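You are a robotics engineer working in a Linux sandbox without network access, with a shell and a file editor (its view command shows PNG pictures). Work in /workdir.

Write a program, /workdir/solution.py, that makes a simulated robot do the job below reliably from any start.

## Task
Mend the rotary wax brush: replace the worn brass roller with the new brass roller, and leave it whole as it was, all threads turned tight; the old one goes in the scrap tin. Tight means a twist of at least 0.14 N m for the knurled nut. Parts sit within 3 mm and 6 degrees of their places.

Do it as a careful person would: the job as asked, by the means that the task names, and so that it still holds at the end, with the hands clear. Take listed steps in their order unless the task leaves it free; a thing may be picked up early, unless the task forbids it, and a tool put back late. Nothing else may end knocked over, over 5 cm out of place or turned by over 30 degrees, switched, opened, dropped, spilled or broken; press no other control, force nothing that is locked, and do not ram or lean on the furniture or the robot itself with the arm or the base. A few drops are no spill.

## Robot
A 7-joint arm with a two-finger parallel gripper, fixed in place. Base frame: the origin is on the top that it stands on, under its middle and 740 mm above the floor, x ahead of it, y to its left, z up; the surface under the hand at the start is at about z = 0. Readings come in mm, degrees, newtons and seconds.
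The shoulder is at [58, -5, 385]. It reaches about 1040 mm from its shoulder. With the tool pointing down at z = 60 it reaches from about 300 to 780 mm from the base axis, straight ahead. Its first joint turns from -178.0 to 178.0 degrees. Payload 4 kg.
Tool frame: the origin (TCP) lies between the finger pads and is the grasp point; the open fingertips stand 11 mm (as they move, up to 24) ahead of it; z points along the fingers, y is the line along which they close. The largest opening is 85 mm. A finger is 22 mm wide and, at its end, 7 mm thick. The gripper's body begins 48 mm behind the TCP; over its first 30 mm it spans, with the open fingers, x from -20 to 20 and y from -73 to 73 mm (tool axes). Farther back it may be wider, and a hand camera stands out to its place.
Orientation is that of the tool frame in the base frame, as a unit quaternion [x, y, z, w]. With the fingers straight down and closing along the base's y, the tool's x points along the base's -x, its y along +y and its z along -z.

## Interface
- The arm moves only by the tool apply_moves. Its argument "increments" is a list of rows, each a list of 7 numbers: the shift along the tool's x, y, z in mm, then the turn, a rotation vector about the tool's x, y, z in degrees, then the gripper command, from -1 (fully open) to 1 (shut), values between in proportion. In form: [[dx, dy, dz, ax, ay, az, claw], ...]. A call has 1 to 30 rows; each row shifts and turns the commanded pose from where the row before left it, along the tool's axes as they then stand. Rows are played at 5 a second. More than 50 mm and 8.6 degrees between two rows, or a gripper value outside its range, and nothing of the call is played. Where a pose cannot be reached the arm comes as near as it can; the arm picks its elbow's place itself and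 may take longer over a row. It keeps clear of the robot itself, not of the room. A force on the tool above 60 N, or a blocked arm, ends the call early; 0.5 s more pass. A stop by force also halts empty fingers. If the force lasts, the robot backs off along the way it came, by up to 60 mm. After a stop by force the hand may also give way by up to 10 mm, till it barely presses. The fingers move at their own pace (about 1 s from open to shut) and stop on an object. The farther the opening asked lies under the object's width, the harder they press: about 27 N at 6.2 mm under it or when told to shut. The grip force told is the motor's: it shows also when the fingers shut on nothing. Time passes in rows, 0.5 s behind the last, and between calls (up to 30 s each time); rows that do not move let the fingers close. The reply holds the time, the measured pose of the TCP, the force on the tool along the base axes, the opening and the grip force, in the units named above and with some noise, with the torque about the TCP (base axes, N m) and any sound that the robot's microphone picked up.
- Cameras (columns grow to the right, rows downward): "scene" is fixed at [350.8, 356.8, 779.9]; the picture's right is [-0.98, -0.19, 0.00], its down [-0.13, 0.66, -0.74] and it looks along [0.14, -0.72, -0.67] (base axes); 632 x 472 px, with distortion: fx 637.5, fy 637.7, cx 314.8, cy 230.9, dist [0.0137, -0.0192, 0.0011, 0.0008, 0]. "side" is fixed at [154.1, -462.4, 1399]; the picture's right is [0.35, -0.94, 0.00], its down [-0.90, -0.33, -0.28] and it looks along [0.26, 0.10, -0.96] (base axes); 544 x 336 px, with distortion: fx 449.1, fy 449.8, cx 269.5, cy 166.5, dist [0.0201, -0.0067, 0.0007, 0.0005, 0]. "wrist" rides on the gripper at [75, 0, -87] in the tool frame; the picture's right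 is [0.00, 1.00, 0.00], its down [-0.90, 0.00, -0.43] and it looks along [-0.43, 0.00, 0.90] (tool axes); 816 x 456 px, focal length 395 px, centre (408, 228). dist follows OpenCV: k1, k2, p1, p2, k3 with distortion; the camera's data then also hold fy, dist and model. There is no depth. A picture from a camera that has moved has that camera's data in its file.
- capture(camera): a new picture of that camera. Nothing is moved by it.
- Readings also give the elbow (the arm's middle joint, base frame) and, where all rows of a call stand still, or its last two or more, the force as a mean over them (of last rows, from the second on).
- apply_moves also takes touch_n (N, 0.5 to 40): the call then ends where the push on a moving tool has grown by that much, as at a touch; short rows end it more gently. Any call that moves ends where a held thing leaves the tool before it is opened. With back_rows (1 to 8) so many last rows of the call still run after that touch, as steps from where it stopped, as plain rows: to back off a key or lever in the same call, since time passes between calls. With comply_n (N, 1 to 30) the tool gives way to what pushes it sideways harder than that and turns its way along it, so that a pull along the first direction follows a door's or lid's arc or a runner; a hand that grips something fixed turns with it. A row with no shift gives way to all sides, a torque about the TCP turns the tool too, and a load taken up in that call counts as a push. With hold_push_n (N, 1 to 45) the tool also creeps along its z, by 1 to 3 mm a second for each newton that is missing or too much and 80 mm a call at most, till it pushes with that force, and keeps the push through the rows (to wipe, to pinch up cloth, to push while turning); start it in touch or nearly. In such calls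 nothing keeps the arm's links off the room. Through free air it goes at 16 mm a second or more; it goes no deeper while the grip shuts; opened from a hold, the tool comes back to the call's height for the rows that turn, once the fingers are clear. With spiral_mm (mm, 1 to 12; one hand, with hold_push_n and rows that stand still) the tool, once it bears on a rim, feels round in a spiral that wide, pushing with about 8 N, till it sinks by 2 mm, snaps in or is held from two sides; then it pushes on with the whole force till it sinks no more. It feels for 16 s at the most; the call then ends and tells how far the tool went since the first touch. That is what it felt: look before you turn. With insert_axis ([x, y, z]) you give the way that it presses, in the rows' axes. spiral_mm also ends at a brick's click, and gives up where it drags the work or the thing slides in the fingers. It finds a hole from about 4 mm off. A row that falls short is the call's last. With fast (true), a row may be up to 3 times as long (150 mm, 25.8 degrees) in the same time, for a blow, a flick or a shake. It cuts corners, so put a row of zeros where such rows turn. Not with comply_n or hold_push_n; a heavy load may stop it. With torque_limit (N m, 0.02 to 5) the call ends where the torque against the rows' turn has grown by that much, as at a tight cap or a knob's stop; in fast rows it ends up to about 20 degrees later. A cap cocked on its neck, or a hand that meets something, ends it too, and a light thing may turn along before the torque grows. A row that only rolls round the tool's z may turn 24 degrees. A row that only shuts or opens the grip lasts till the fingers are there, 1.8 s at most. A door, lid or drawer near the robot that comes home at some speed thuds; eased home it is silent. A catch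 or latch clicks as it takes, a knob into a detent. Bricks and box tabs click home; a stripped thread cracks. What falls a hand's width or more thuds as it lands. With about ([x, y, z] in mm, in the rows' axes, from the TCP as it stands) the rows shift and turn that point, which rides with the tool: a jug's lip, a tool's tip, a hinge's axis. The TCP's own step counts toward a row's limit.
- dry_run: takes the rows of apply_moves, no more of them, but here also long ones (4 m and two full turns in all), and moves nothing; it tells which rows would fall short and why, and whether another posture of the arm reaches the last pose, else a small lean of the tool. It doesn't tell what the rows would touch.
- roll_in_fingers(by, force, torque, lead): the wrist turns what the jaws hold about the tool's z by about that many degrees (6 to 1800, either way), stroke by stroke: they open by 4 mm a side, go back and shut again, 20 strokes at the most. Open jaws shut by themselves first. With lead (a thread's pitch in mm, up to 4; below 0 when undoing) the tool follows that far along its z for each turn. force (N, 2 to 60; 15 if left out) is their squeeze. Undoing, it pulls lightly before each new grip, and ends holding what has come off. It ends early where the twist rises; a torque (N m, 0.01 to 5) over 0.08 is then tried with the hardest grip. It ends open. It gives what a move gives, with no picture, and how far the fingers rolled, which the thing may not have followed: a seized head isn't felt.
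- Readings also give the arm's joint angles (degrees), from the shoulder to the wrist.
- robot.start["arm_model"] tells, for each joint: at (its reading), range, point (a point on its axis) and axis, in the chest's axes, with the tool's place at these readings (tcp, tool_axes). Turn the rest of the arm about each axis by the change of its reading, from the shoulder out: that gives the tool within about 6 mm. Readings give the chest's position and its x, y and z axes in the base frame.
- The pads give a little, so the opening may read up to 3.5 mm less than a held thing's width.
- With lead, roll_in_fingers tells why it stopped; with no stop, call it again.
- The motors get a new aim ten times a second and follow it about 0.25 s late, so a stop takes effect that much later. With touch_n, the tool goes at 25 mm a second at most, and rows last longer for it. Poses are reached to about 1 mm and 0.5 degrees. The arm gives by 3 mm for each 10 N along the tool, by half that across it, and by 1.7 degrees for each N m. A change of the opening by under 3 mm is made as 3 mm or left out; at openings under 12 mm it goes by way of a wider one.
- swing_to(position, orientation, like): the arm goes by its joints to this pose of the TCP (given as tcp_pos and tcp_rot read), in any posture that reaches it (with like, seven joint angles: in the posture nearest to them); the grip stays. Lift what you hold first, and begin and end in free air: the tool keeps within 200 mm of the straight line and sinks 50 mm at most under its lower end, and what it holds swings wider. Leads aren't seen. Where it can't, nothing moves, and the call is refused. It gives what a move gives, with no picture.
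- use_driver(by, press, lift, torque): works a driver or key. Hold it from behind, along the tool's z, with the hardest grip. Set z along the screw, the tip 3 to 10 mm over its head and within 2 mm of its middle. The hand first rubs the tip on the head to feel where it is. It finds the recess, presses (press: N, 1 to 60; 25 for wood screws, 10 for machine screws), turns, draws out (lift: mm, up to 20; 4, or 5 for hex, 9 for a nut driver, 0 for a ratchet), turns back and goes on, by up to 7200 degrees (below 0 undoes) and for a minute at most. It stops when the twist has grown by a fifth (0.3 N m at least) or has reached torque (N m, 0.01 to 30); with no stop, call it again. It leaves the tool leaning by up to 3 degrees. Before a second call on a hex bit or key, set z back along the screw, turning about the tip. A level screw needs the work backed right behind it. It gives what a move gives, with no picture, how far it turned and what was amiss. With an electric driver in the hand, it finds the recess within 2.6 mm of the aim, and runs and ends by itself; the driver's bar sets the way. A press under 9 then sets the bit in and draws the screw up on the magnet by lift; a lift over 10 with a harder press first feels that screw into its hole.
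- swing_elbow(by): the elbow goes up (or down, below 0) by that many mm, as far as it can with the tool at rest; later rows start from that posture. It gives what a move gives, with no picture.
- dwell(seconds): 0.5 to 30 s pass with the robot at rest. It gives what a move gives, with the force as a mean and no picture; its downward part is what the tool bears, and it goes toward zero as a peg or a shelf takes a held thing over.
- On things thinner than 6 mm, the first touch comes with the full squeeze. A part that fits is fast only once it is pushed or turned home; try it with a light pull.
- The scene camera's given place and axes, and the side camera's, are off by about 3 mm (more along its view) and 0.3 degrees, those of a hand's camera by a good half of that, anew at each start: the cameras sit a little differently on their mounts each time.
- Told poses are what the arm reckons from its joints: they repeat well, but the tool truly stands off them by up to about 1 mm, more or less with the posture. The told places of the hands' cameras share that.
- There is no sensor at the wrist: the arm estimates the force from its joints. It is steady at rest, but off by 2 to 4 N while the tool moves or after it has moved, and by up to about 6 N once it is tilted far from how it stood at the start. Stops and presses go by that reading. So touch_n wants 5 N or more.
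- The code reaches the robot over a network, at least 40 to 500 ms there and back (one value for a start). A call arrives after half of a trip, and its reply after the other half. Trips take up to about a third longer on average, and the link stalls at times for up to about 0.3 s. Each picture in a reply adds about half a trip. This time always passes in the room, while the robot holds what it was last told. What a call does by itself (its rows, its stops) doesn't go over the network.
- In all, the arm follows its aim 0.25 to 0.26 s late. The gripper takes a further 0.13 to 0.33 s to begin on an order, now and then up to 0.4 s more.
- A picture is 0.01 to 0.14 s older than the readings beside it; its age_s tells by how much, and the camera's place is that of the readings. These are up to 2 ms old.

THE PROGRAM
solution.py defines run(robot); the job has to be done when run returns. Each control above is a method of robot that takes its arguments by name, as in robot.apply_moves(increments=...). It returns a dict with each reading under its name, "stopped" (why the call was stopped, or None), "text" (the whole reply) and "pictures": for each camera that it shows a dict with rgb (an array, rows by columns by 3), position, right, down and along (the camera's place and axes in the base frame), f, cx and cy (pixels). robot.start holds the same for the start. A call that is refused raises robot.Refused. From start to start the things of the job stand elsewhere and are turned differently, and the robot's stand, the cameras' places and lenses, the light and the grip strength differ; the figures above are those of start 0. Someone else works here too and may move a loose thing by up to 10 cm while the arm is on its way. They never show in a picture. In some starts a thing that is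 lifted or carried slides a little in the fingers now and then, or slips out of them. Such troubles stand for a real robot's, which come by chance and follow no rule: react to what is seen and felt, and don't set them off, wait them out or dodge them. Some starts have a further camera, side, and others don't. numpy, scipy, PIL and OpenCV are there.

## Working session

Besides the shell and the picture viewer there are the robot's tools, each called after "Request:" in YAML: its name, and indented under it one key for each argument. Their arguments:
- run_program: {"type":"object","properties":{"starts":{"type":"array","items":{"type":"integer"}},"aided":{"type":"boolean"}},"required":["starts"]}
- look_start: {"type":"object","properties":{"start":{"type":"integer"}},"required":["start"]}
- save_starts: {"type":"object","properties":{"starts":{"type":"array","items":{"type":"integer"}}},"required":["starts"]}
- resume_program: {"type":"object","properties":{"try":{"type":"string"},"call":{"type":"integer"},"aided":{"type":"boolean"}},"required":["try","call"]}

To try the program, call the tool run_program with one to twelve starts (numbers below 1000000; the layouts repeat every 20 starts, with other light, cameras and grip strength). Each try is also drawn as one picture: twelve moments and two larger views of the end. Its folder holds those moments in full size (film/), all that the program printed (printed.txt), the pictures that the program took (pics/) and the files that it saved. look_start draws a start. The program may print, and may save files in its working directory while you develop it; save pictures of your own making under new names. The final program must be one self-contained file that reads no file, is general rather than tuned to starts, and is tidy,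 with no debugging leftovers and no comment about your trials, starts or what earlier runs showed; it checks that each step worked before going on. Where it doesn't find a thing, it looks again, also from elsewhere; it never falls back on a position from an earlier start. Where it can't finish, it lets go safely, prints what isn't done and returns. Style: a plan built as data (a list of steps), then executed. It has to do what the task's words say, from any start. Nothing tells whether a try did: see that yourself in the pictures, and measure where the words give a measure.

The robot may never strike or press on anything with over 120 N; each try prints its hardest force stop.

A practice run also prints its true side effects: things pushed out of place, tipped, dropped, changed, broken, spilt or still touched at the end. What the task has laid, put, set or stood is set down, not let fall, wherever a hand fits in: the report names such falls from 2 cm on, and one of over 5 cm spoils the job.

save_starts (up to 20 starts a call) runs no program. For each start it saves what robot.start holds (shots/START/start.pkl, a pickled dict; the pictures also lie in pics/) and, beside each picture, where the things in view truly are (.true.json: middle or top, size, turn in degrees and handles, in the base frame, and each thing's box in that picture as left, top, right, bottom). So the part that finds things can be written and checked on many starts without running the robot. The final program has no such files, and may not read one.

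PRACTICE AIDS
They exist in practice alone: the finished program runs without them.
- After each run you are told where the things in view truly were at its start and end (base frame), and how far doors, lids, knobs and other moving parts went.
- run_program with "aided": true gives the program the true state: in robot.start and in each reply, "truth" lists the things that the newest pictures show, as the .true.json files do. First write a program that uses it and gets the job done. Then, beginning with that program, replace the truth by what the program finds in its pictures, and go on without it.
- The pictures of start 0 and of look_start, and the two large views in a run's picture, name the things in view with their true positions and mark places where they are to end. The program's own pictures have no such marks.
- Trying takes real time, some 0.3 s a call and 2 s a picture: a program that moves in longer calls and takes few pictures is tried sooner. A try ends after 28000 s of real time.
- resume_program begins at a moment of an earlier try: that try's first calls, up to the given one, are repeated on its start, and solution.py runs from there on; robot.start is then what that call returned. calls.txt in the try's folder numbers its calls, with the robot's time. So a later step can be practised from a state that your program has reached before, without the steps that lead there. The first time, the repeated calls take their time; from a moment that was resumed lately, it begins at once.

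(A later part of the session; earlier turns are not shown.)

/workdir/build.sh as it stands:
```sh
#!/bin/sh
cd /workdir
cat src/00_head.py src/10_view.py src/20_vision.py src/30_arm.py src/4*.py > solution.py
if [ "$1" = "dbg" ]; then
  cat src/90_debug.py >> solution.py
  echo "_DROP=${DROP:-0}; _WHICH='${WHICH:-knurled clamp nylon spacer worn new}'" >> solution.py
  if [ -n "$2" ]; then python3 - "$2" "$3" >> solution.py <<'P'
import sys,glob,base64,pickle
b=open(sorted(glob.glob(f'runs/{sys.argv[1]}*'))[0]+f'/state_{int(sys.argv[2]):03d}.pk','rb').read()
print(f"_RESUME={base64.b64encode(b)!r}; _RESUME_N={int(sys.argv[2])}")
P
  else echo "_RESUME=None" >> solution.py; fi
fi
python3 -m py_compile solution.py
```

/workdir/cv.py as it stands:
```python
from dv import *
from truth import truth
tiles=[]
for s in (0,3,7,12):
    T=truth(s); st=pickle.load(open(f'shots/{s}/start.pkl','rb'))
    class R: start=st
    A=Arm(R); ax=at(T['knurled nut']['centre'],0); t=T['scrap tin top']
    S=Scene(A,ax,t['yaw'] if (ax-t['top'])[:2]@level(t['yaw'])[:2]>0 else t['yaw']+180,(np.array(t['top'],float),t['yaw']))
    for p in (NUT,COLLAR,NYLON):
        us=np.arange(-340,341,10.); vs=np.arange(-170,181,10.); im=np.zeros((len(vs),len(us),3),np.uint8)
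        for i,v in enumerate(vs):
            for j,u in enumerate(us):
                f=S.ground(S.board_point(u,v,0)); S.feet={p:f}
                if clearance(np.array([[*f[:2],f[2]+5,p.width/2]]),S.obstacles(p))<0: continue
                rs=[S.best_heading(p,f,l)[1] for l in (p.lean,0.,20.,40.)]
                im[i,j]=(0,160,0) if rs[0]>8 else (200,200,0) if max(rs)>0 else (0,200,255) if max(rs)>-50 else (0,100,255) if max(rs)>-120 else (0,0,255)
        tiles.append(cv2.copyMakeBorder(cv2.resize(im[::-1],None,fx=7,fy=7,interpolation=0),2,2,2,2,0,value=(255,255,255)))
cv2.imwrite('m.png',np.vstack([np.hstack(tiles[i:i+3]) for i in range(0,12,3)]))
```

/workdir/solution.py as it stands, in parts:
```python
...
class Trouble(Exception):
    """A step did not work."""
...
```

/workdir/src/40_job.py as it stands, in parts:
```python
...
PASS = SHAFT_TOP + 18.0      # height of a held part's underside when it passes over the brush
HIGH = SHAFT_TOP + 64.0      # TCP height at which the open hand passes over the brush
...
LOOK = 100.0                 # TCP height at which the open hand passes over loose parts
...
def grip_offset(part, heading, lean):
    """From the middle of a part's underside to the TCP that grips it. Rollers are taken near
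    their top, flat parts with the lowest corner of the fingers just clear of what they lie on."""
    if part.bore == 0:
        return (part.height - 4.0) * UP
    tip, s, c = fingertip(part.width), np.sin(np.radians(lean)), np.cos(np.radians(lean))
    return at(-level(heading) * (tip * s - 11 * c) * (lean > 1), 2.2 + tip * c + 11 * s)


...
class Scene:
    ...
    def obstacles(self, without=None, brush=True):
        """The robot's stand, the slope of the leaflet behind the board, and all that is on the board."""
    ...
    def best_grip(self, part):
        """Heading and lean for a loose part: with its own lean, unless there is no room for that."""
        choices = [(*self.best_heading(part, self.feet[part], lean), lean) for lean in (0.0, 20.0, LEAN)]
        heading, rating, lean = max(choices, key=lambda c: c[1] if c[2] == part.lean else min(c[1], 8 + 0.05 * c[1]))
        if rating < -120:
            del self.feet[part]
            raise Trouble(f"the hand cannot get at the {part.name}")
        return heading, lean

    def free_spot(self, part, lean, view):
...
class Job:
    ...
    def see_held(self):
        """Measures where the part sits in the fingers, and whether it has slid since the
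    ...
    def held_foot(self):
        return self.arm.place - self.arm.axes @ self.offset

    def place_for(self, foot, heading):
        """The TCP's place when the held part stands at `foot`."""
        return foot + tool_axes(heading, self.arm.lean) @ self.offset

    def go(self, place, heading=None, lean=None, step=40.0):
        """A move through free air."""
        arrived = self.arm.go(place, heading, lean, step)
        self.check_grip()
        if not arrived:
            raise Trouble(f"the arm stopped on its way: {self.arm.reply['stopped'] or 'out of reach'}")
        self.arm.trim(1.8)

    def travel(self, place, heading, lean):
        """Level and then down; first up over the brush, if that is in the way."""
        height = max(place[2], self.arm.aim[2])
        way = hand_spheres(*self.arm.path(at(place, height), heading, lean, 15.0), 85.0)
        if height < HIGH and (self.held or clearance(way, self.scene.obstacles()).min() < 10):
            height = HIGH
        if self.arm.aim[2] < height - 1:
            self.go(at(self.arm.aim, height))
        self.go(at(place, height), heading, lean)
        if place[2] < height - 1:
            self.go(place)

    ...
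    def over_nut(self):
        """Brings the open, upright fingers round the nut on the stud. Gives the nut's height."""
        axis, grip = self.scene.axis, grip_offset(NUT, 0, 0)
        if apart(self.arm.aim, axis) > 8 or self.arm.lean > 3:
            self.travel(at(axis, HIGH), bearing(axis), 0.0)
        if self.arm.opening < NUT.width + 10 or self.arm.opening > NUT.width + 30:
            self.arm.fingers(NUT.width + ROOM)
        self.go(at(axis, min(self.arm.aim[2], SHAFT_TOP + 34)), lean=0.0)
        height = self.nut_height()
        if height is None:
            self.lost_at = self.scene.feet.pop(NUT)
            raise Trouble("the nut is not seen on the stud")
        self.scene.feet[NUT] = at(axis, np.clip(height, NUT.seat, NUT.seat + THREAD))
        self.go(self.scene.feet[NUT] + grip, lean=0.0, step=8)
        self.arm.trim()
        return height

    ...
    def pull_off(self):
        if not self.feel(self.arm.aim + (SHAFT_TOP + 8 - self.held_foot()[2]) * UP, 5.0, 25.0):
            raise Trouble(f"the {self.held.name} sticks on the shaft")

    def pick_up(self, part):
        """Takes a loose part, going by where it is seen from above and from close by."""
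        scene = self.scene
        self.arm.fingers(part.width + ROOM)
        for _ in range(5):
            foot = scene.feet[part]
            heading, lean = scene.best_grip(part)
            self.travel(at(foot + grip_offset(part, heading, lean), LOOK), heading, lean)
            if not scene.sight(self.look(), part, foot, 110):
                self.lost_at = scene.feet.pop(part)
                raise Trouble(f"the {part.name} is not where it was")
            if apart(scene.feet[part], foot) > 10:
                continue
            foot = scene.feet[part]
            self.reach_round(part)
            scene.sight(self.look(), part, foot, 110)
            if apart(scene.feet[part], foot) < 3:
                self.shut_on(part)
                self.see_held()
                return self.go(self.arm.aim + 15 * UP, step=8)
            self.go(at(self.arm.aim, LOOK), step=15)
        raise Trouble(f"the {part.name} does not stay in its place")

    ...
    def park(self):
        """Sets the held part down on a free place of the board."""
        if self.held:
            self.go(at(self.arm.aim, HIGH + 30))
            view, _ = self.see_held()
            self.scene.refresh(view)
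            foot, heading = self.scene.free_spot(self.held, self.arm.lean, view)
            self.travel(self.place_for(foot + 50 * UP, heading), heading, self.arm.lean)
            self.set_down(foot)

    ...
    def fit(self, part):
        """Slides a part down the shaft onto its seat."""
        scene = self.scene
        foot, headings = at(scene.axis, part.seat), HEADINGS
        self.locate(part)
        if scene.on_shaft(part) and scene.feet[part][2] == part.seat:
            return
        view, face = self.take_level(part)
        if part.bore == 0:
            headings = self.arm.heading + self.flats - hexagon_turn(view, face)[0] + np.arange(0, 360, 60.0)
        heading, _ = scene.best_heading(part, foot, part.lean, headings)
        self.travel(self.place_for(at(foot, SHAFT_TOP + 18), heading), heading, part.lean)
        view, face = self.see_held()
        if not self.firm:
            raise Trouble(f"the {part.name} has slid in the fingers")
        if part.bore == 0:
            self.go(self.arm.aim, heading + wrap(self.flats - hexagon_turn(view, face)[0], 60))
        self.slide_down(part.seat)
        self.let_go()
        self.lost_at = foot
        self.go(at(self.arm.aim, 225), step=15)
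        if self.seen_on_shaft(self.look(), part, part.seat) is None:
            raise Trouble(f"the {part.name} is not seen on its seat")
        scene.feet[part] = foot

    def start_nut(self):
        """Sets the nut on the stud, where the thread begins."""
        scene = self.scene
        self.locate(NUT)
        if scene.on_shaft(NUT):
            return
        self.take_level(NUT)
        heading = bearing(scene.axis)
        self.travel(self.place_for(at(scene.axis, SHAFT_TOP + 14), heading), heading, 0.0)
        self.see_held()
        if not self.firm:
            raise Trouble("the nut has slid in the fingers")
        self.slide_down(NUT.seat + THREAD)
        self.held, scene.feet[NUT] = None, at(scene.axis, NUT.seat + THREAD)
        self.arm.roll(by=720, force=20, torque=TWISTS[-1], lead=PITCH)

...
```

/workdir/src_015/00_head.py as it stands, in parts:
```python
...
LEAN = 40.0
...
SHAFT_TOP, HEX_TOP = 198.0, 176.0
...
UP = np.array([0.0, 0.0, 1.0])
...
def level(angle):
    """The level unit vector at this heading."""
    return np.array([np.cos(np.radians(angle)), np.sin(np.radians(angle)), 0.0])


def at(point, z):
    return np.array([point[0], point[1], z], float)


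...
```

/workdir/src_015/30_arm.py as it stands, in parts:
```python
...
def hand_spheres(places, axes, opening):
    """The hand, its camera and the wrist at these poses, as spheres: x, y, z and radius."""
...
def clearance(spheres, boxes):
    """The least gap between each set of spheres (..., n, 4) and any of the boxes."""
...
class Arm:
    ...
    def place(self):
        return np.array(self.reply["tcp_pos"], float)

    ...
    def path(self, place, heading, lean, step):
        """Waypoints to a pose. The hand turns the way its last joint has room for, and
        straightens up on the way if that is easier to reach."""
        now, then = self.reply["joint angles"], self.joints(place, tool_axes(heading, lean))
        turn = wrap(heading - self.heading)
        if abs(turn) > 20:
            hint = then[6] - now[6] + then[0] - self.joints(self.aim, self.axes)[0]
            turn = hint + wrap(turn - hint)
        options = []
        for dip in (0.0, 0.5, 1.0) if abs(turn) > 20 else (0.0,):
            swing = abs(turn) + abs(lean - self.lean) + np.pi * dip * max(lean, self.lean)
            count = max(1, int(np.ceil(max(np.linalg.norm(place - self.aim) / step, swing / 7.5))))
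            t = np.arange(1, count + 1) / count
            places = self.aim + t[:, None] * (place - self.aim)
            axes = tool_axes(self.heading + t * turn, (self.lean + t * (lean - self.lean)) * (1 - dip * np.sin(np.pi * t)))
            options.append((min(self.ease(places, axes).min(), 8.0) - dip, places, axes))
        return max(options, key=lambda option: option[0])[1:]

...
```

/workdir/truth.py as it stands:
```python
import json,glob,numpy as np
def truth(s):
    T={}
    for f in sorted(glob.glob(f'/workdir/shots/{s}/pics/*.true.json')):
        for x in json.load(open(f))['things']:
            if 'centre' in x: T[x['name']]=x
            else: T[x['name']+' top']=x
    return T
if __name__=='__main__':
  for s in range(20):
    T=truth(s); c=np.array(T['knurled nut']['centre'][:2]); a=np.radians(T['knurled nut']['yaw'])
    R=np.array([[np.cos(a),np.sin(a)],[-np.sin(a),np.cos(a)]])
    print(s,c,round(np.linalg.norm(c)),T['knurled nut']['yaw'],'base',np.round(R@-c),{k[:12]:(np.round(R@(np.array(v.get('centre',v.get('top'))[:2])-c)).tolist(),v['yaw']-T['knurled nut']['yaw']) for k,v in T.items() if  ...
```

View /workdir/m.png

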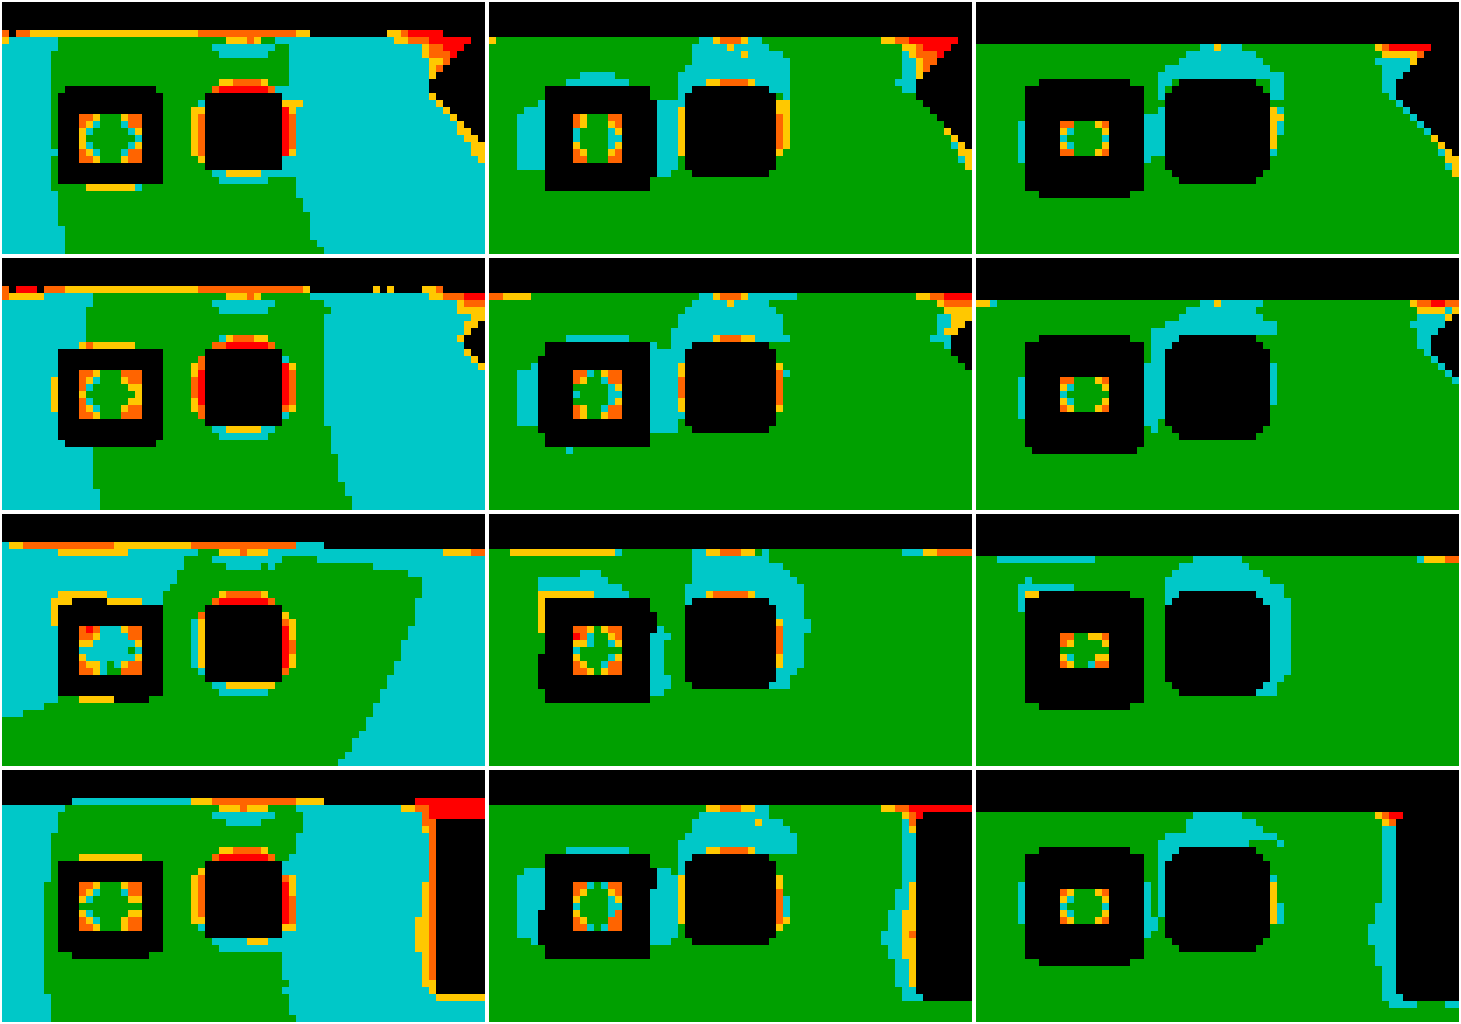

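```bash
cd /workdir && python3 - <<'E'
p='src/40_job.py'; s=open(p).read()
def rep(a,b):
    global s
    assert s.count(a)==1,(s.count(a),a); s=s.replace(a,b)
rep('''    return at(-level(heading) * (tip * s - 11 * c) * (lean > 1), 2.2 + tip * c + 11 * s)
''','''    corner = 11 * np.sign(lean) * (abs(lean) > 3)
    return at(level(heading) * (corner * c - tip * s), 2.2 + tip * c + corner * s)
''')
rep('for lean in (0.0, 20.0, LEAN)]','for lean in (0.0, -15.0, 20.0, LEAN)]')
rep('''or self.arm.lean > 3:''','''or abs(self.arm.lean) > 3:''')
rep('''        height = max(place[2], self.arm.aim[2])
        way = hand_spheres(*self.arm.path(at(place, height), heading, lean, 15.0), 85.0)
        if height < HIGH and (self.held or clearance(way, self.scene.obstacles()).min() < 10):
            height = HIGH
''','''        height = max(place[2], self.arm.aim[2])
        if self.held:
            height = max(height, self.place_for(PASS * UP, heading)[2])
        else:
            way = hand_spheres(*self.arm.path(at(place, height), heading, lean, 15.0), 85.0)
            height = max(height, HIGH * (clearance(way, self.scene.obstacles()).min() < 10))
''')
rep('''            self.go(at(self.arm.aim, HIGH + 30))
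            view, _ = self.see_held()
''','''            self.go(at(self.arm.aim, max(self.arm.aim[2], LOOK)))
            view, _ = self.see_held()
''')
rep('''(SHAFT_TOP + 8 - self.held_foot()[2])''','''(PASS - self.held_foot()[2])''')
rep('''self.place_for(at(foot, SHAFT_TOP + 18), heading)''','''self.place_for(at(foot, PASS), heading)''')
rep('''self.place_for(at(scene.axis, SHAFT_TOP + 14), heading)''','''self.place_for(at(scene.axis, PASS), heading)''')
open(p,'w').write(s)
p='src/30_arm.py'; s=open(p).read()
rep('np.pi * dip * max(lean, self.lean)','np.pi * dip * max(abs(lean), abs(self.lean))')
open(p,'w').write(s)
E
sed -i 's/(p.lean,0.,20.,40.)/(p.lean,0.,-15.,20.,40.)/' cv.py; python3 cv.py
```

```text
(no output)
```

View /workdir/m.png

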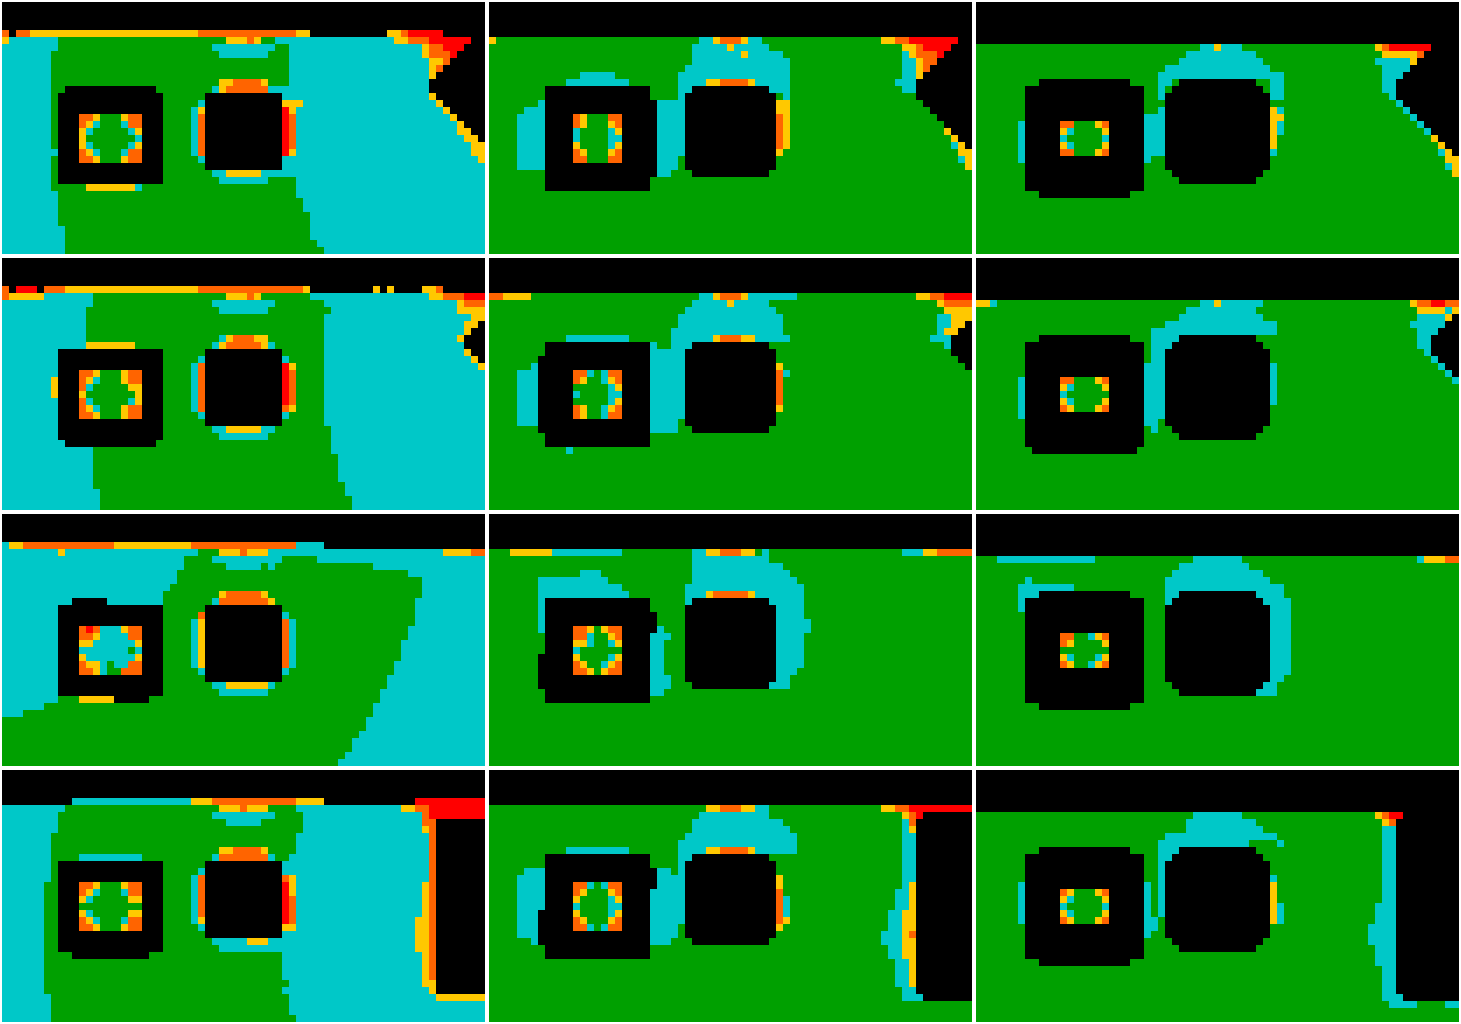

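```bash
cd /workdir && python3 - <<'E'
p='src/40_job.py'; s=open(p).read()
def rep(a,b):
    global s
    assert s.count(a)==1,(s.count(a),a); s=s.replace(a,b)
rep('''        """Heading and lean for a loose part: with its own lean, unless there is no room for that."""
''','''        """Heading, rating and lean for a loose part: with its own lean, unless there is no room for that."""
''')
rep('''        heading, rating, lean = max(choices, key=lambda c: c[1] if c[2] == part.lean else min(c[1], 8 + 0.05 * c[1]))
        if rating < -120:
            del self.feet[part]
            raise Trouble(f"the hand cannot get at the {part.name}")
        return heading, lean
''','''        return max(choices, key=lambda c: c[1] if c[2] == part.lean else min(c[1], 8 + 0.05 * c[1]))
''')
rep('''        """Takes a loose part, going by where it is seen from above and from close by."""
''','''        """Takes a loose part, going by where it is seen from above and from close by. Where
        there is little room, the hand feels its way down from the height of the brush."""
''')
rep('''            heading, lean = scene.best_grip(part)
            self.travel(at(foot + grip_offset(part, heading, lean), LOOK), heading, lean)
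''','''            heading, rating, lean = scene.best_grip(part)
            if rating < -200:
                raise Trouble(f"the hand cannot get at the {part.name}")
            self.travel(at(foot + grip_offset(part, heading, lean), LOOK if rating > 0 else HIGH), heading, lean)
''')
open(p,'w').write(s)
E
python3 plan.py; ./build.sh dbg; tail -2 solution.py
```

```text
0 44/44 44/44 44/35 44/39 worn 44 tin 34 picks 33 39 34 44 41 hex 41 (-100.0, 33.19342607903117, 40.0)
1 44/44 43/37 44/37 44/44 worn 44 tin 34 picks 32 44 37 36 42 hex 43 (-140.0, 32.041504640191064, 40.0)
2 44/44 44/44 44/35 43/39 worn 44 tin 34 picks 34 39 34 44 41 hex 41 (-130.0, 33.941065916695024, 40.0)
3 44/44 44/37 44/36 44/44 worn 44 tin 34 picks 39 44 35 36 41 hex 43 (-130.0, 38.82992171552597, 40.0)
4 44/44 44/36 44/35 44/44 worn 44 tin 34 picks 29 44 35 36 41 hex 43 (-90.0, 29.324095534045945, 40.0)
5 44/44 44/37 44/42 44/44 worn 44 tin 34 picks 32 44 42 25 41 hex 43 (-80.0, 31.5587794626508, 40.0)
6 44/44 44/44 44/35 44/39 worn 44 tin 34 picks 33 39 34 44 41 hex 41 (-100.0, 32.93209647228487, 40.0)
7 42/42 44/44 44/44 44/44 worn 44 tin 22 picks 44 44 44 42 41 hex 43 (130.0, 43.8, 40.0)
8 44/44 44/38 43/29 43/42 worn 44 tin 34 picks 41 42 29 35 43 hex 43 (-70.0, 41.21467049012139, 40.0)
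9 44/44 44/44 44/36 44/44 worn 44 tin 34 picks 36 44 35 44 41 hex 43 (-130.0, 36.35274117419958, 40.0)
10 44/44 44/36 44/36 44/44 worn 44 tin 34 picks 25 44 36 34 41 hex 43 (-90.0, 24.536192633250742, 40.0)
11 44/44 44/37 44/35 44/44 worn 44 tin 34 picks 34 44 33 34 41 hex 43 (-100.0, 33.63762521601212, 40.0)
12 44/44 43/37 44/35 44/42 worn 44 tin 33 picks 30 42 35 36 41 hex 41 (-160.0, 30.39969267362544, 40.0)
13 44/44 44/37 44/42 44/44 worn 44 tin 34 picks 22 44 42 33 41 hex 43 (-80.0, 21.87680358915274, 40.0)
14 44/44 44/36 44/30 44/44 worn 44 tin 35 picks 36 44 29 24 41 hex 42 (-170.0, 35.67047517031855, 40.0)
15 44/44 44/36 44/42 44/36 worn 44 tin 34 picks 32 36 42 36 41 hex 41 (60.0, 32.46540194830543, 40.0)
16 44/44 44/37 44/43 44/36 worn 44 tin 34 picks 32 36 43 36 41 hex 41 (-80.0, 32.30668316694033, 40.0)
17 44/44 44/36 44/44 44/33 worn 44 tin 34 picks 32 33 44 33 41 hex 43 (-170.0, 32.39897392531278, 40.0)
18 44/44 44/44 44/34 44/44 worn 44 tin 34 picks 34 44 34 44 41 hex 43 (-130.0, 33.77167390561792, 40.0)
19 42/44 43/36 44/33 43/42 worn 40 tin 33 picks 32 42 32 33 43 hex 37 (-130.0, 32.37074719071342, 40.0)
_DROP=0; _WHICH='knurled clamp nylon spacer worn new'
_RESUME=None
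```

Request:
run_program:
  starts: [40,41,42,43,44,45,46,47,48,49,50,51]
  aided: true

```text
start 40: the program ran to its end; ended at 752 s after 268 calls; force stops 0; side effects: none; picture: runs/016_start40/film.png
truly, at the start (base frame, mm): new brass roller middle [312.0, -144.0, 27.0], turned -78.0 degrees; brush spacer middle [375.0, -290.0, 123.0], turned 135.0 degrees; nylon roller middle [375.0, -290.0, 151.0], turned 135.0 degrees; clamp collar middle [375.0, -290.0, 178.0], turned 135.0 degrees; knurled nut middle [375.0, -290.0, 191.0], turned 135.0 degrees; worn brass roller middle [375.0, -290.0, 95.0], turned 135.0 degrees; scrap tin top [516.0, -417.0, 9.0], turned 135.0 degrees; brush handle middle [375.0, -290.0, 102.0], turned 135.0 degrees; wax brush leaflet middle [220.0, -583.0, 133.0], turned 122.0 degrees
truly, at the end (base frame, mm): new brass roller middle [375.0, -290.0, 95.0], turned -42.0 degrees; brush spacer middle [374.0, -290.0, 123.0], turned 139.0 degrees; nylon roller middle [375.0, -290.0, 151.0], turned 137.0 degrees; clamp collar middle [375.0, -290.0, 178.0], turned -11.0 degrees; knurled nut middle [375.0, -290.0, 191.0], turned -49.0 degrees; worn brass roller middle [516.0, -416.0, 31.0], turned 96.0 degrees; scrap tin top [516.0, -417.0, 9.0], turned 135.0 degrees; brush handle middle [375.0, -290.0, 102.0], turned 137.0 degrees; brush work board middle [375.0, -290.0, 27.0], turned 135.0 degrees; scrap tin middle [516.0, -417.0, 23.0], turned 135.0 degrees; wax brush leaflet middle [220.0, -583.0, 133.0], turned 122.0 degrees
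The brush is mended, its nut is tight and the worn roller is in the tin.
real 1335

start 41: the program ran to its end; ended at 890 s after 323 calls; force stops 0; side effects: none; picture: runs/016_start41/film.png
truly, at the start (base frame, mm): new brass roller middle [177.0, -220.0, 27.0], turned 126.0 degrees; nylon roller middle [160.0, -470.0, 151.0], turned 90.0 degrees; clamp collar middle [160.0, -470.0, 178.0], turned 90.0 degrees; knurled nut middle [160.0, -470.0, 191.0], turned 90.0 degrees; worn brass roller middle [160.0, -470.0, 95.0], turned 90.0 degrees; scrap tin top [170.0, -660.0, 9.0], turned 90.0 degrees; wax brush leaflet middle [-134.0, -400.0, 133.0], turned 103.0 degrees
truly, at the end (base frame, mm): new brass roller middle [160.0, -470.0, 95.0], turned 90.0 degrees; nylon roller middle [160.0, -470.0, 151.0], turned -30.0 degrees; clamp collar middle [159.0, -470.0, 178.0], turned 79.0 degrees; knurled nut middle [160.0, -470.0, 191.0], turned -87.0 degrees; worn brass roller middle [169.0, -660.0, 31.0], turned 51.0 degrees; scrap tin top [170.0, -660.0, 9.0], turned 90.0 degrees; brush handle middle [160.0, -470.0, 102.0], turned 91.0 degrees; brush work board middle [160.0, -470.0, 27.0], turned 90.0 degrees; scrap tin middle [170.0, -660.0, 23.0], turned 90.0 degrees; wax brush leaflet middle [-134.0, -400.0, 133.0], turned 103.0 degrees
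   call 154 While trying to fit the new roller: the new brass roller has slid in the fingers.
   call 230 While trying to fit the nylon roller: the nylon roller is not in the fingers.
The brush is mended, its nut is tight and the worn roller is in the tin.
real 1560

start 42: the program ran to its end; ended at 766 s after 268 calls; force stops 0; side effects: none; picture: runs/016_start42/film.png
truly, at the start (base frame, mm): new brass roller middle [234.0, -160.0, 27.0], turned 169.0 degrees; nylon roller middle [375.0, -290.0, 151.0], turned 135.0 degrees; clamp collar middle [375.0, -290.0, 178.0], turned 135.0 degrees; knurled nut middle [375.0, -290.0, 191.0], turned 135.0 degrees; worn brass roller middle [375.0, -290.0, 95.0], turned 135.0 degrees; scrap tin top [516.0, -417.0, 9.0], turned 135.0 degrees; wax brush leaflet middle [228.0, -521.0, 133.0], turned 129.0 degrees; brush handle middle [375.0, -290.0, 102.0], turned 135.0 degrees; brush work board middle [375.0, -290.0, 27.0], turned 135.0 degrees; scrap tin middle [516.0, -417.0, 23.0], turned 135.0 degrees
truly, at the end (base frame, mm): new brass roller middle [375.0, -290.0, 95.0], turned 136.0 degrees; nylon roller middle [375.0, -290.0, 151.0], turned -42.0 degrees; clamp collar middle [375.0, -290.0, 178.0], turned 139.0 degrees; knurled nut middle [375.0, -290.0, 191.0], turned -45.0 degrees; worn brass roller middle [516.0, -416.0, 31.0], turned 96.0 degrees; scrap tin top [516.0, -417.0, 9.0], turned 135.0 degrees; brush handle middle [375.0, -290.0, 102.0], turned 137.0 degrees; brush work board middle [375.0, -290.0, 27.0], turned 135.0 degrees; wax brush leaflet middle [228.0, -521.0, 133.0], turned 129.0 degrees; scrap tin middle [516.0, -417.0, 23.0], turned 135.0 degrees
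The brush is mended, its nut is tight and the worn roller is in the tin.
real 1329

start 43: the program ran to its end; ended at 760 s after 273 calls; force stops 0; side effects: none; picture: runs/016_start43/film.png
truly, at the start (base frame, mm): new brass roller middle [431.0, -180.0, 27.0], turned 24.0 degrees; brush spacer middle [410.0, -325.0, 123.0], turned 135.0 degrees; nylon roller middle [410.0, -325.0, 151.0], turned 135.0 degrees; clamp collar middle [410.0, -325.0, 178.0], turned 135.0 degrees; knurled nut middle [410.0, -325.0, 191.0], turned 135.0 degrees; worn brass roller middle [410.0, -325.0, 95.0], turned 135.0 degrees; scrap tin top [552.0, -452.0, 9.0], turned 135.0 degrees; brush handle middle [410.0, -325.0, 102.0], turned 135.0 degrees; wax brush leaflet middle [234.0, -590.0, 133.0], turned 128.0 degrees; brush work board middle [410.0, -325.0, 27.0], turned 135.0 degrees
truly, at the end (base frame, mm): new brass roller middle [410.0, -325.0, 95.0], turned 14.0 degrees; brush spacer middle [411.0, -325.0, 123.0], turned -62.0 degrees; nylon roller middle [410.0, -325.0, 151.0], turned 137.0 degrees; clamp collar middle [411.0, -325.0, 178.0], turned 137.0 degrees; knurled nut middle [410.0, -325.0, 191.0], turned -31.0 degrees; worn brass roller middle [550.0, -454.0, 31.0], turned 107.0 degrees; scrap tin top [552.0, -452.0, 9.0], turned 135.0 degrees; brush handle middle [410.0, -325.0, 102.0], turned 136.0 degrees; brush work board middle [410.0, -325.0, 27.0], turned 135.0 degrees; scrap tin middle [552.0, -452.0, 23.0], turned 135.0 degrees; wax brush leaflet middle [234.0, -590.0, 133.0], turned 128.0 degrees
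The brush is mended, its nut is tight and the worn roller is in the tin.
real 1360

start 44: the program ran to its end; ended at 837 s after 301 calls; force stops 0; side effects: none; picture: runs/016_start44/film.png
truly, at the start (base frame, mm): new brass roller middle [352.0, -242.0, 27.0], turned -9.0 degrees; brush spacer middle [481.0, -254.0, 123.0], turned 135.0 degrees; nylon roller middle [481.0, -254.0, 151.0], turned 135.0 degrees; clamp collar middle [481.0, -254.0, 178.0], turned 135.0 degrees; knurled nut middle [481.0, -254.0, 191.0], turned 135.0 degrees; worn brass roller middle [481.0, -254.0, 95.0], turned 135.0 degrees; scrap tin top [622.0, -382.0, 9.0], turned 135.0 degrees; brush handle middle [481.0, -254.0, 102.0], turned 135.0 degrees; brush work board middle [481.0, -254.0, 27.0], turned 135.0 degrees
truly, at the end (base frame, mm): new brass roller middle [481.0, -254.0, 95.0], turned -41.0 degrees; brush spacer middle [481.0, -254.0, 123.0], turned 127.0 degrees; nylon roller middle [481.0, -254.0, 151.0], turned -42.0 degrees; clamp collar middle [481.0, -254.0, 178.0], turned 108.0 degrees; knurled nut middle [481.0, -254.0, 191.0], turned 124.0 degrees; worn brass roller middle [622.0, -383.0, 31.0], turned 106.0 degrees; scrap tin top [622.0, -382.0, 9.0], turned 135.0 degrees; brush handle middle [481.0, -254.0, 102.0], turned 136.0 degrees; brush work board middle [481.0, -254.0, 27.0], turned 135.0 degrees; scrap tin middle [622.0, -382.0, 23.0], turned 135.0 degrees; wax brush leaflet middle [295.0, -501.0, 133.0], turned 151.0 degrees
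   call 182 While trying to fit the spacer: the spacer has slid in the fingers.
The brush is mended, its nut is tight and the worn roller is in the tin.
real 1420

start 45: the program ran to its end; ended at 794 s after 268 calls; force stops 0; side effects: none; picture: runs/016_start45/film.png
truly, at the start (base frame, mm): new brass roller middle [356.0, -26.0, 27.0], turned 80.0 degrees; nylon roller middle [481.0, -255.0, 151.0], turned 135.0 degrees; clamp collar middle [481.0, -255.0, 178.0], turned 135.0 degrees; knurled nut middle [481.0, -255.0, 191.0], turned 135.0 degrees; worn brass roller middle [481.0, -255.0, 95.0], turned 135.0 degrees; scrap tin top [622.0, -382.0, 9.0], turned 135.0 degrees; wax brush leaflet middle [276.0, -498.0, 133.0], turned 126.0 degrees; brush handle middle [481.0, -255.0, 102.0], turned 135.0 degrees; brush work board middle [481.0, -255.0, 27.0], turned 135.0 degrees
truly, at the end (base frame, mm): new brass roller middle [481.0, -255.0, 95.0], turned 75.0 degrees; nylon roller middle [481.0, -255.0, 151.0], turned -44.0 degrees; clamp collar middle [480.0, -255.0, 178.0], turned 147.0 degrees; knurled nut middle [481.0, -254.0, 191.0], turned -114.0 degrees; worn brass roller middle [622.0, -382.0, 31.0], turned 106.0 degrees; scrap tin top [622.0, -382.0, 9.0], turned 135.0 degrees; brush handle middle [481.0, -254.0, 102.0], turned 136.0 degrees; brush work board middle [481.0, -255.0, 27.0], turned 135.0 degrees; scrap tin middle [622.0, -382.0, 23.0], turned 135.0 degrees; wax brush leaflet middle [276.0, -498.0, 133.0], turned 126.0 degrees
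The brush is mended, its nut is tight and the worn roller is in the tin.
real 1416

start 46: the program ran to its end; ended at 787 s after 276 calls; force stops 0; side effects: none; picture: runs/016_start46/film.png
truly, at the start (base frame, mm): new brass roller middle [310.0, -141.0, 27.0], turned 145.0 degrees; brush spacer middle [375.0, -290.0, 123.0], turned 135.0 degrees; nylon roller middle [375.0, -290.0, 151.0], turned 135.0 degrees; clamp collar middle [375.0, -290.0, 178.0], turned 135.0 degrees; knurled nut middle [375.0, -290.0, 191.0], turned 135.0 degrees; worn brass roller middle [375.0, -290.0, 95.0], turned 135.0 degrees; scrap tin top [516.0, -417.0, 9.0], turned 135.0 degrees; wax brush leaflet middle [258.0, -579.0, 133.0], turned 144.0 degrees; brush handle middle [375.0, -290.0, 102.0], turned 135.0 degrees
truly, at the end (base frame, mm): new brass roller middle [375.0, -290.0, 95.0], turned 138.0 degrees; brush spacer middle [375.0, -290.0, 123.0], turned 138.0 degrees; nylon roller middle [375.0, -290.0, 151.0], turned 137.0 degrees; clamp collar middle [375.0, -290.0, 178.0], turned -12.0 degrees; knurled nut middle [375.0, -290.0, 191.0], turned -48.0 degrees; worn brass roller middle [516.0, -418.0, 31.0], turned 96.0 degrees; scrap tin top [516.0, -417.0, 9.0], turned 135.0 degrees; brush handle middle [375.0, -290.0, 102.0], turned 137.0 degrees; brush work board middle [375.0, -290.0, 27.0], turned 135.0 degrees; scrap tin middle [516.0, -417.0, 23.0], turned 135.0 degrees; wax brush leaflet middle [258.0, -579.0, 133.0], turned 144.0 degrees
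The brush is mended, its nut is tight and the worn roller is in the tin.
real 1340

start 47: the program ran to its end; ended at 747 s after 260 calls; force stops 0; side effects: none; picture: runs/016_start47/film.png
truly, at the start (base frame, mm): new brass roller middle [325.0, 694.0, 27.0], turned 41.0 degrees; nylon roller middle [310.0, 430.0, 151.0], turned 90.0 degrees; clamp collar middle [310.0, 430.0, 178.0], turned 90.0 degrees; knurled nut middle [310.0, 430.0, 191.0], turned 90.0 degrees; worn brass roller middle [310.0, 430.0, 95.0], turned 90.0 degrees; scrap tin top [320.0, 240.0, 9.0], turned 90.0 degrees; wax brush leaflet middle [-7.0, 452.0, 133.0], turned 96.0 degrees; brush handle middle [310.0, 430.0, 102.0], turned 90.0 degrees; brush work board middle [310.0, 430.0, 27.0], turned 90.0 degrees
truly, at the end (base frame, mm): new brass roller middle [310.0, 430.0, 95.0], turned 32.0 degrees; nylon roller middle [310.0, 430.0, 151.0], turned 91.0 degrees; clamp collar middle [310.0, 430.0, 178.0], turned 92.0 degrees; knurled nut middle [310.0, 430.0, 191.0], turned 39.0 degrees; worn brass roller middle [319.0, 241.0, 31.0], turned 61.0 degrees; scrap tin top [320.0, 240.0, 9.0], turned 90.0 degrees; brush handle middle [310.0, 430.0, 102.0], turned 91.0 degrees; brush work board middle [310.0, 430.0, 27.0], turned 90.0 degrees; scrap tin middle [320.0, 240.0, 23.0], turned 90.0 degrees; wax brush leaflet middle [-7.0, 452.0, 133.0], turned 96.0 degrees
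The brush is mended, its nut is tight and the worn roller is in the tin.
real 1352

start 48: the program ran to its end; ended at 786 s after 273 calls; force stops 0; side effects: none; picture: runs/016_start48/film.png
truly, at the start (base frame, mm): new brass roller middle [396.0, 268.0, 27.0], turned -95.0 degrees; nylon roller middle [520.0, 260.0, 151.0], turned -180.0 degrees; clamp collar middle [520.0, 260.0, 178.0], turned -180.0 degrees; knurled nut middle [520.0, 260.0, 191.0], turned 180.0 degrees; worn brass roller middle [520.0, 260.0, 95.0], turned 180.0 degrees; scrap tin top [710.0, 270.0, 9.0], turned -180.0 degrees; wax brush leaflet middle [635.0, -26.0, 133.0], turned 172.0 degrees; brush handle middle [520.0, 260.0, 102.0], turned -180.0 degrees
truly, at the end (base frame, mm): new brass roller middle [520.0, 260.0, 95.0], turned -57.0 degrees; nylon roller middle [520.0, 260.0, 151.0], turned 123.0 degrees; clamp collar middle [520.0, 260.0, 178.0], turned -128.0 degrees; knurled nut middle [520.0, 260.0, 191.0], turned -132.0 degrees; worn brass roller middle [709.0, 269.0, 31.0], turned 151.0 degrees; scrap tin top [710.0, 270.0, 9.0], turned 180.0 degrees; brush handle middle [520.0, 260.0, 102.0], turned -179.0 degrees; brush work board middle [520.0, 260.0, 27.0], turned 180.0 degrees; scrap tin middle [710.0, 270.0, 23.0], turned 180.0 degrees; wax brush leaflet middle [635.0, -26.0, 133.0], turned 172.0 degrees
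   call 142 While trying to fit the new roller: the new brass roller is not where it was.
The brush is mended, its nut is tight and the worn roller is in the tin.
real 1359

start 49: the program ran to its end; ended at 782 s after 275 calls; force stops 0; side effects: none; picture: runs/016_start49/film.png
truly, at the start (base frame, mm): new brass roller middle [435.0, -111.0, 27.0], turned -66.0 degrees; nylon roller middle [516.0, -219.0, 151.0], turned 135.0 degrees; clamp collar middle [516.0, -219.0, 178.0], turned 135.0 degrees; knurled nut middle [516.0, -219.0, 191.0], turned 135.0 degrees; worn brass roller middle [516.0, -219.0, 95.0], turned 135.0 degrees; scrap tin top [658.0, -346.0, 9.0], turned 135.0 degrees; brush handle middle [516.0, -219.0, 102.0], turned 135.0 degrees; wax brush leaflet middle [260.0, -397.0, 133.0], turned 124.0 degrees
truly, at the end (base frame, mm): new brass roller middle [516.0, -219.0, 95.0], turned -44.0 degrees; nylon roller middle [516.0, -219.0, 151.0], turned -44.0 degrees; clamp collar middle [516.0, -219.0, 178.0], turned 110.0 degrees; knurled nut middle [516.0, -219.0, 191.0], turned 35.0 degrees; worn brass roller middle [657.0, -348.0, 31.0], turned 106.0 degrees; scrap tin top [657.0, -348.0, 9.0], turned 136.0 degrees; brush handle middle [516.0, -219.0, 102.0], turned 136.0 degrees; brush work board middle [516.0, -219.0, 27.0], turned 135.0 degrees; scrap tin middle [657.0, -348.0, 23.0], turned 136.0 degrees; wax brush leaflet middle [260.0, -397.0, 133.0], turned 124.0 degrees
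The brush is mended, its nut is tight and the worn roller is in the tin.
real 1340

start 50: the program ran to its end; ended at 875 s after 334 calls; force stops 0; side effects: rb nylon on the floor; picture: runs/016_start50/film.png
truly, at the start (base frame, mm): new brass roller middle [337.0, -256.0, 27.0], turned -10.0 degrees; brush spacer middle [446.0, -290.0, 123.0], turned 135.0 degrees; nylon roller middle [446.0, -290.0, 151.0], turned 135.0 degrees; clamp collar middle [446.0, -290.0, 178.0], turned 135.0 degrees; knurled nut middle [446.0, -290.0, 191.0], turned 135.0 degrees; worn brass roller middle [446.0, -290.0, 95.0], turned 135.0 degrees; scrap tin top [587.0, -417.0, 9.0], turned 135.0 degrees; wax brush leaflet middle [277.0, -576.0, 133.0], turned 155.0 degrees
truly, at the end (base frame, mm): new brass roller middle [446.0, -290.0, 95.0], turned -46.0 degrees; brush spacer middle [446.0, -289.0, 123.0], turned -53.0 degrees; nylon roller middle [878.0, -170.0, -713.0], turned -105.0 degrees; clamp collar middle [374.0, -124.0, 10.0], turned 146.0 degrees; knurled nut middle [450.0, -422.0, 13.0], turned 16.0 degrees; worn brass roller middle [587.0, -416.0, 31.0], turned 106.0 degrees; scrap tin top [587.0, -417.0, 9.0], turned 135.0 degrees; brush handle middle [446.0, -290.0, 102.0], turned 135.0 degrees; brush work board middle [446.0, -290.0, 27.0], turned 135.0 degrees
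   call 206 While trying to fit the nylon roller: the nylon roller is not in the fingers.
   call 241 While trying to fit the nylon roller: the nylon roller is not in the fingers.
   call 267 While trying to fit the nylon roller: the nylon roller is nowhere to be seen.
   call 289 While trying to fit the nylon roller: the nylon roller is nowhere to be seen.
   call 311 While trying to fit the nylon roller: the nylon roller is nowhere to be seen.
   call 333 While trying to fit the nylon roller: the nylon roller is nowhere to be seen.
Not done: fit the nylon roller; fit the collar; screw the nut on tight; take the hand away.
real 1186

start 51: the program ran to its end; ended at 886 s after 270 calls; force stops 0; side effects: none; picture: runs/016_start51/film.png
truly, at the start (base frame, mm): new brass roller middle [320.0, -112.0, 27.0], turned -53.0 degrees; nylon roller middle [481.0, -184.0, 151.0], turned 135.0 degrees; clamp collar middle [481.0, -184.0, 178.0], turned 135.0 degrees; knurled nut middle [481.0, -184.0, 191.0], turned 135.0 degrees; worn brass roller middle [481.0, -184.0, 95.0], turned 135.0 degrees; scrap tin top [622.0, -311.0, 9.0], turned 135.0 degrees; brush handle middle [481.0, -184.0, 102.0], turned 135.0 degrees; brush work board middle [481.0, -184.0, 27.0], turned 135.0 degrees
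truly, at the end (base frame, mm): new brass roller middle [481.0, -184.0, 95.0], turned -39.0 degrees; nylon roller middle [481.0, -184.0, 151.0], turned 79.0 degrees; clamp collar middle [481.0, -183.0, 178.0], turned -152.0 degrees; knurled nut middle [481.0, -184.0, 191.0], turned -167.0 degrees; worn brass roller middle [620.0, -312.0, 31.0], turned 96.0 degrees; scrap tin top [622.0, -311.0, 9.0], turned 135.0 degrees; brush handle middle [481.0, -184.0, 102.0], turned 137.0 degrees; brush work board middle [481.0, -184.0, 27.0], turned 135.0 degrees; scrap tin middle [622.0, -311.0, 23.0], turned 135.0 degrees; wax brush leaflet middle [277.0, -413.0, 133.0], turned 136.0 degrees
The brush is mended, its nut is tight and the worn roller is in the tin.
real 1487
```

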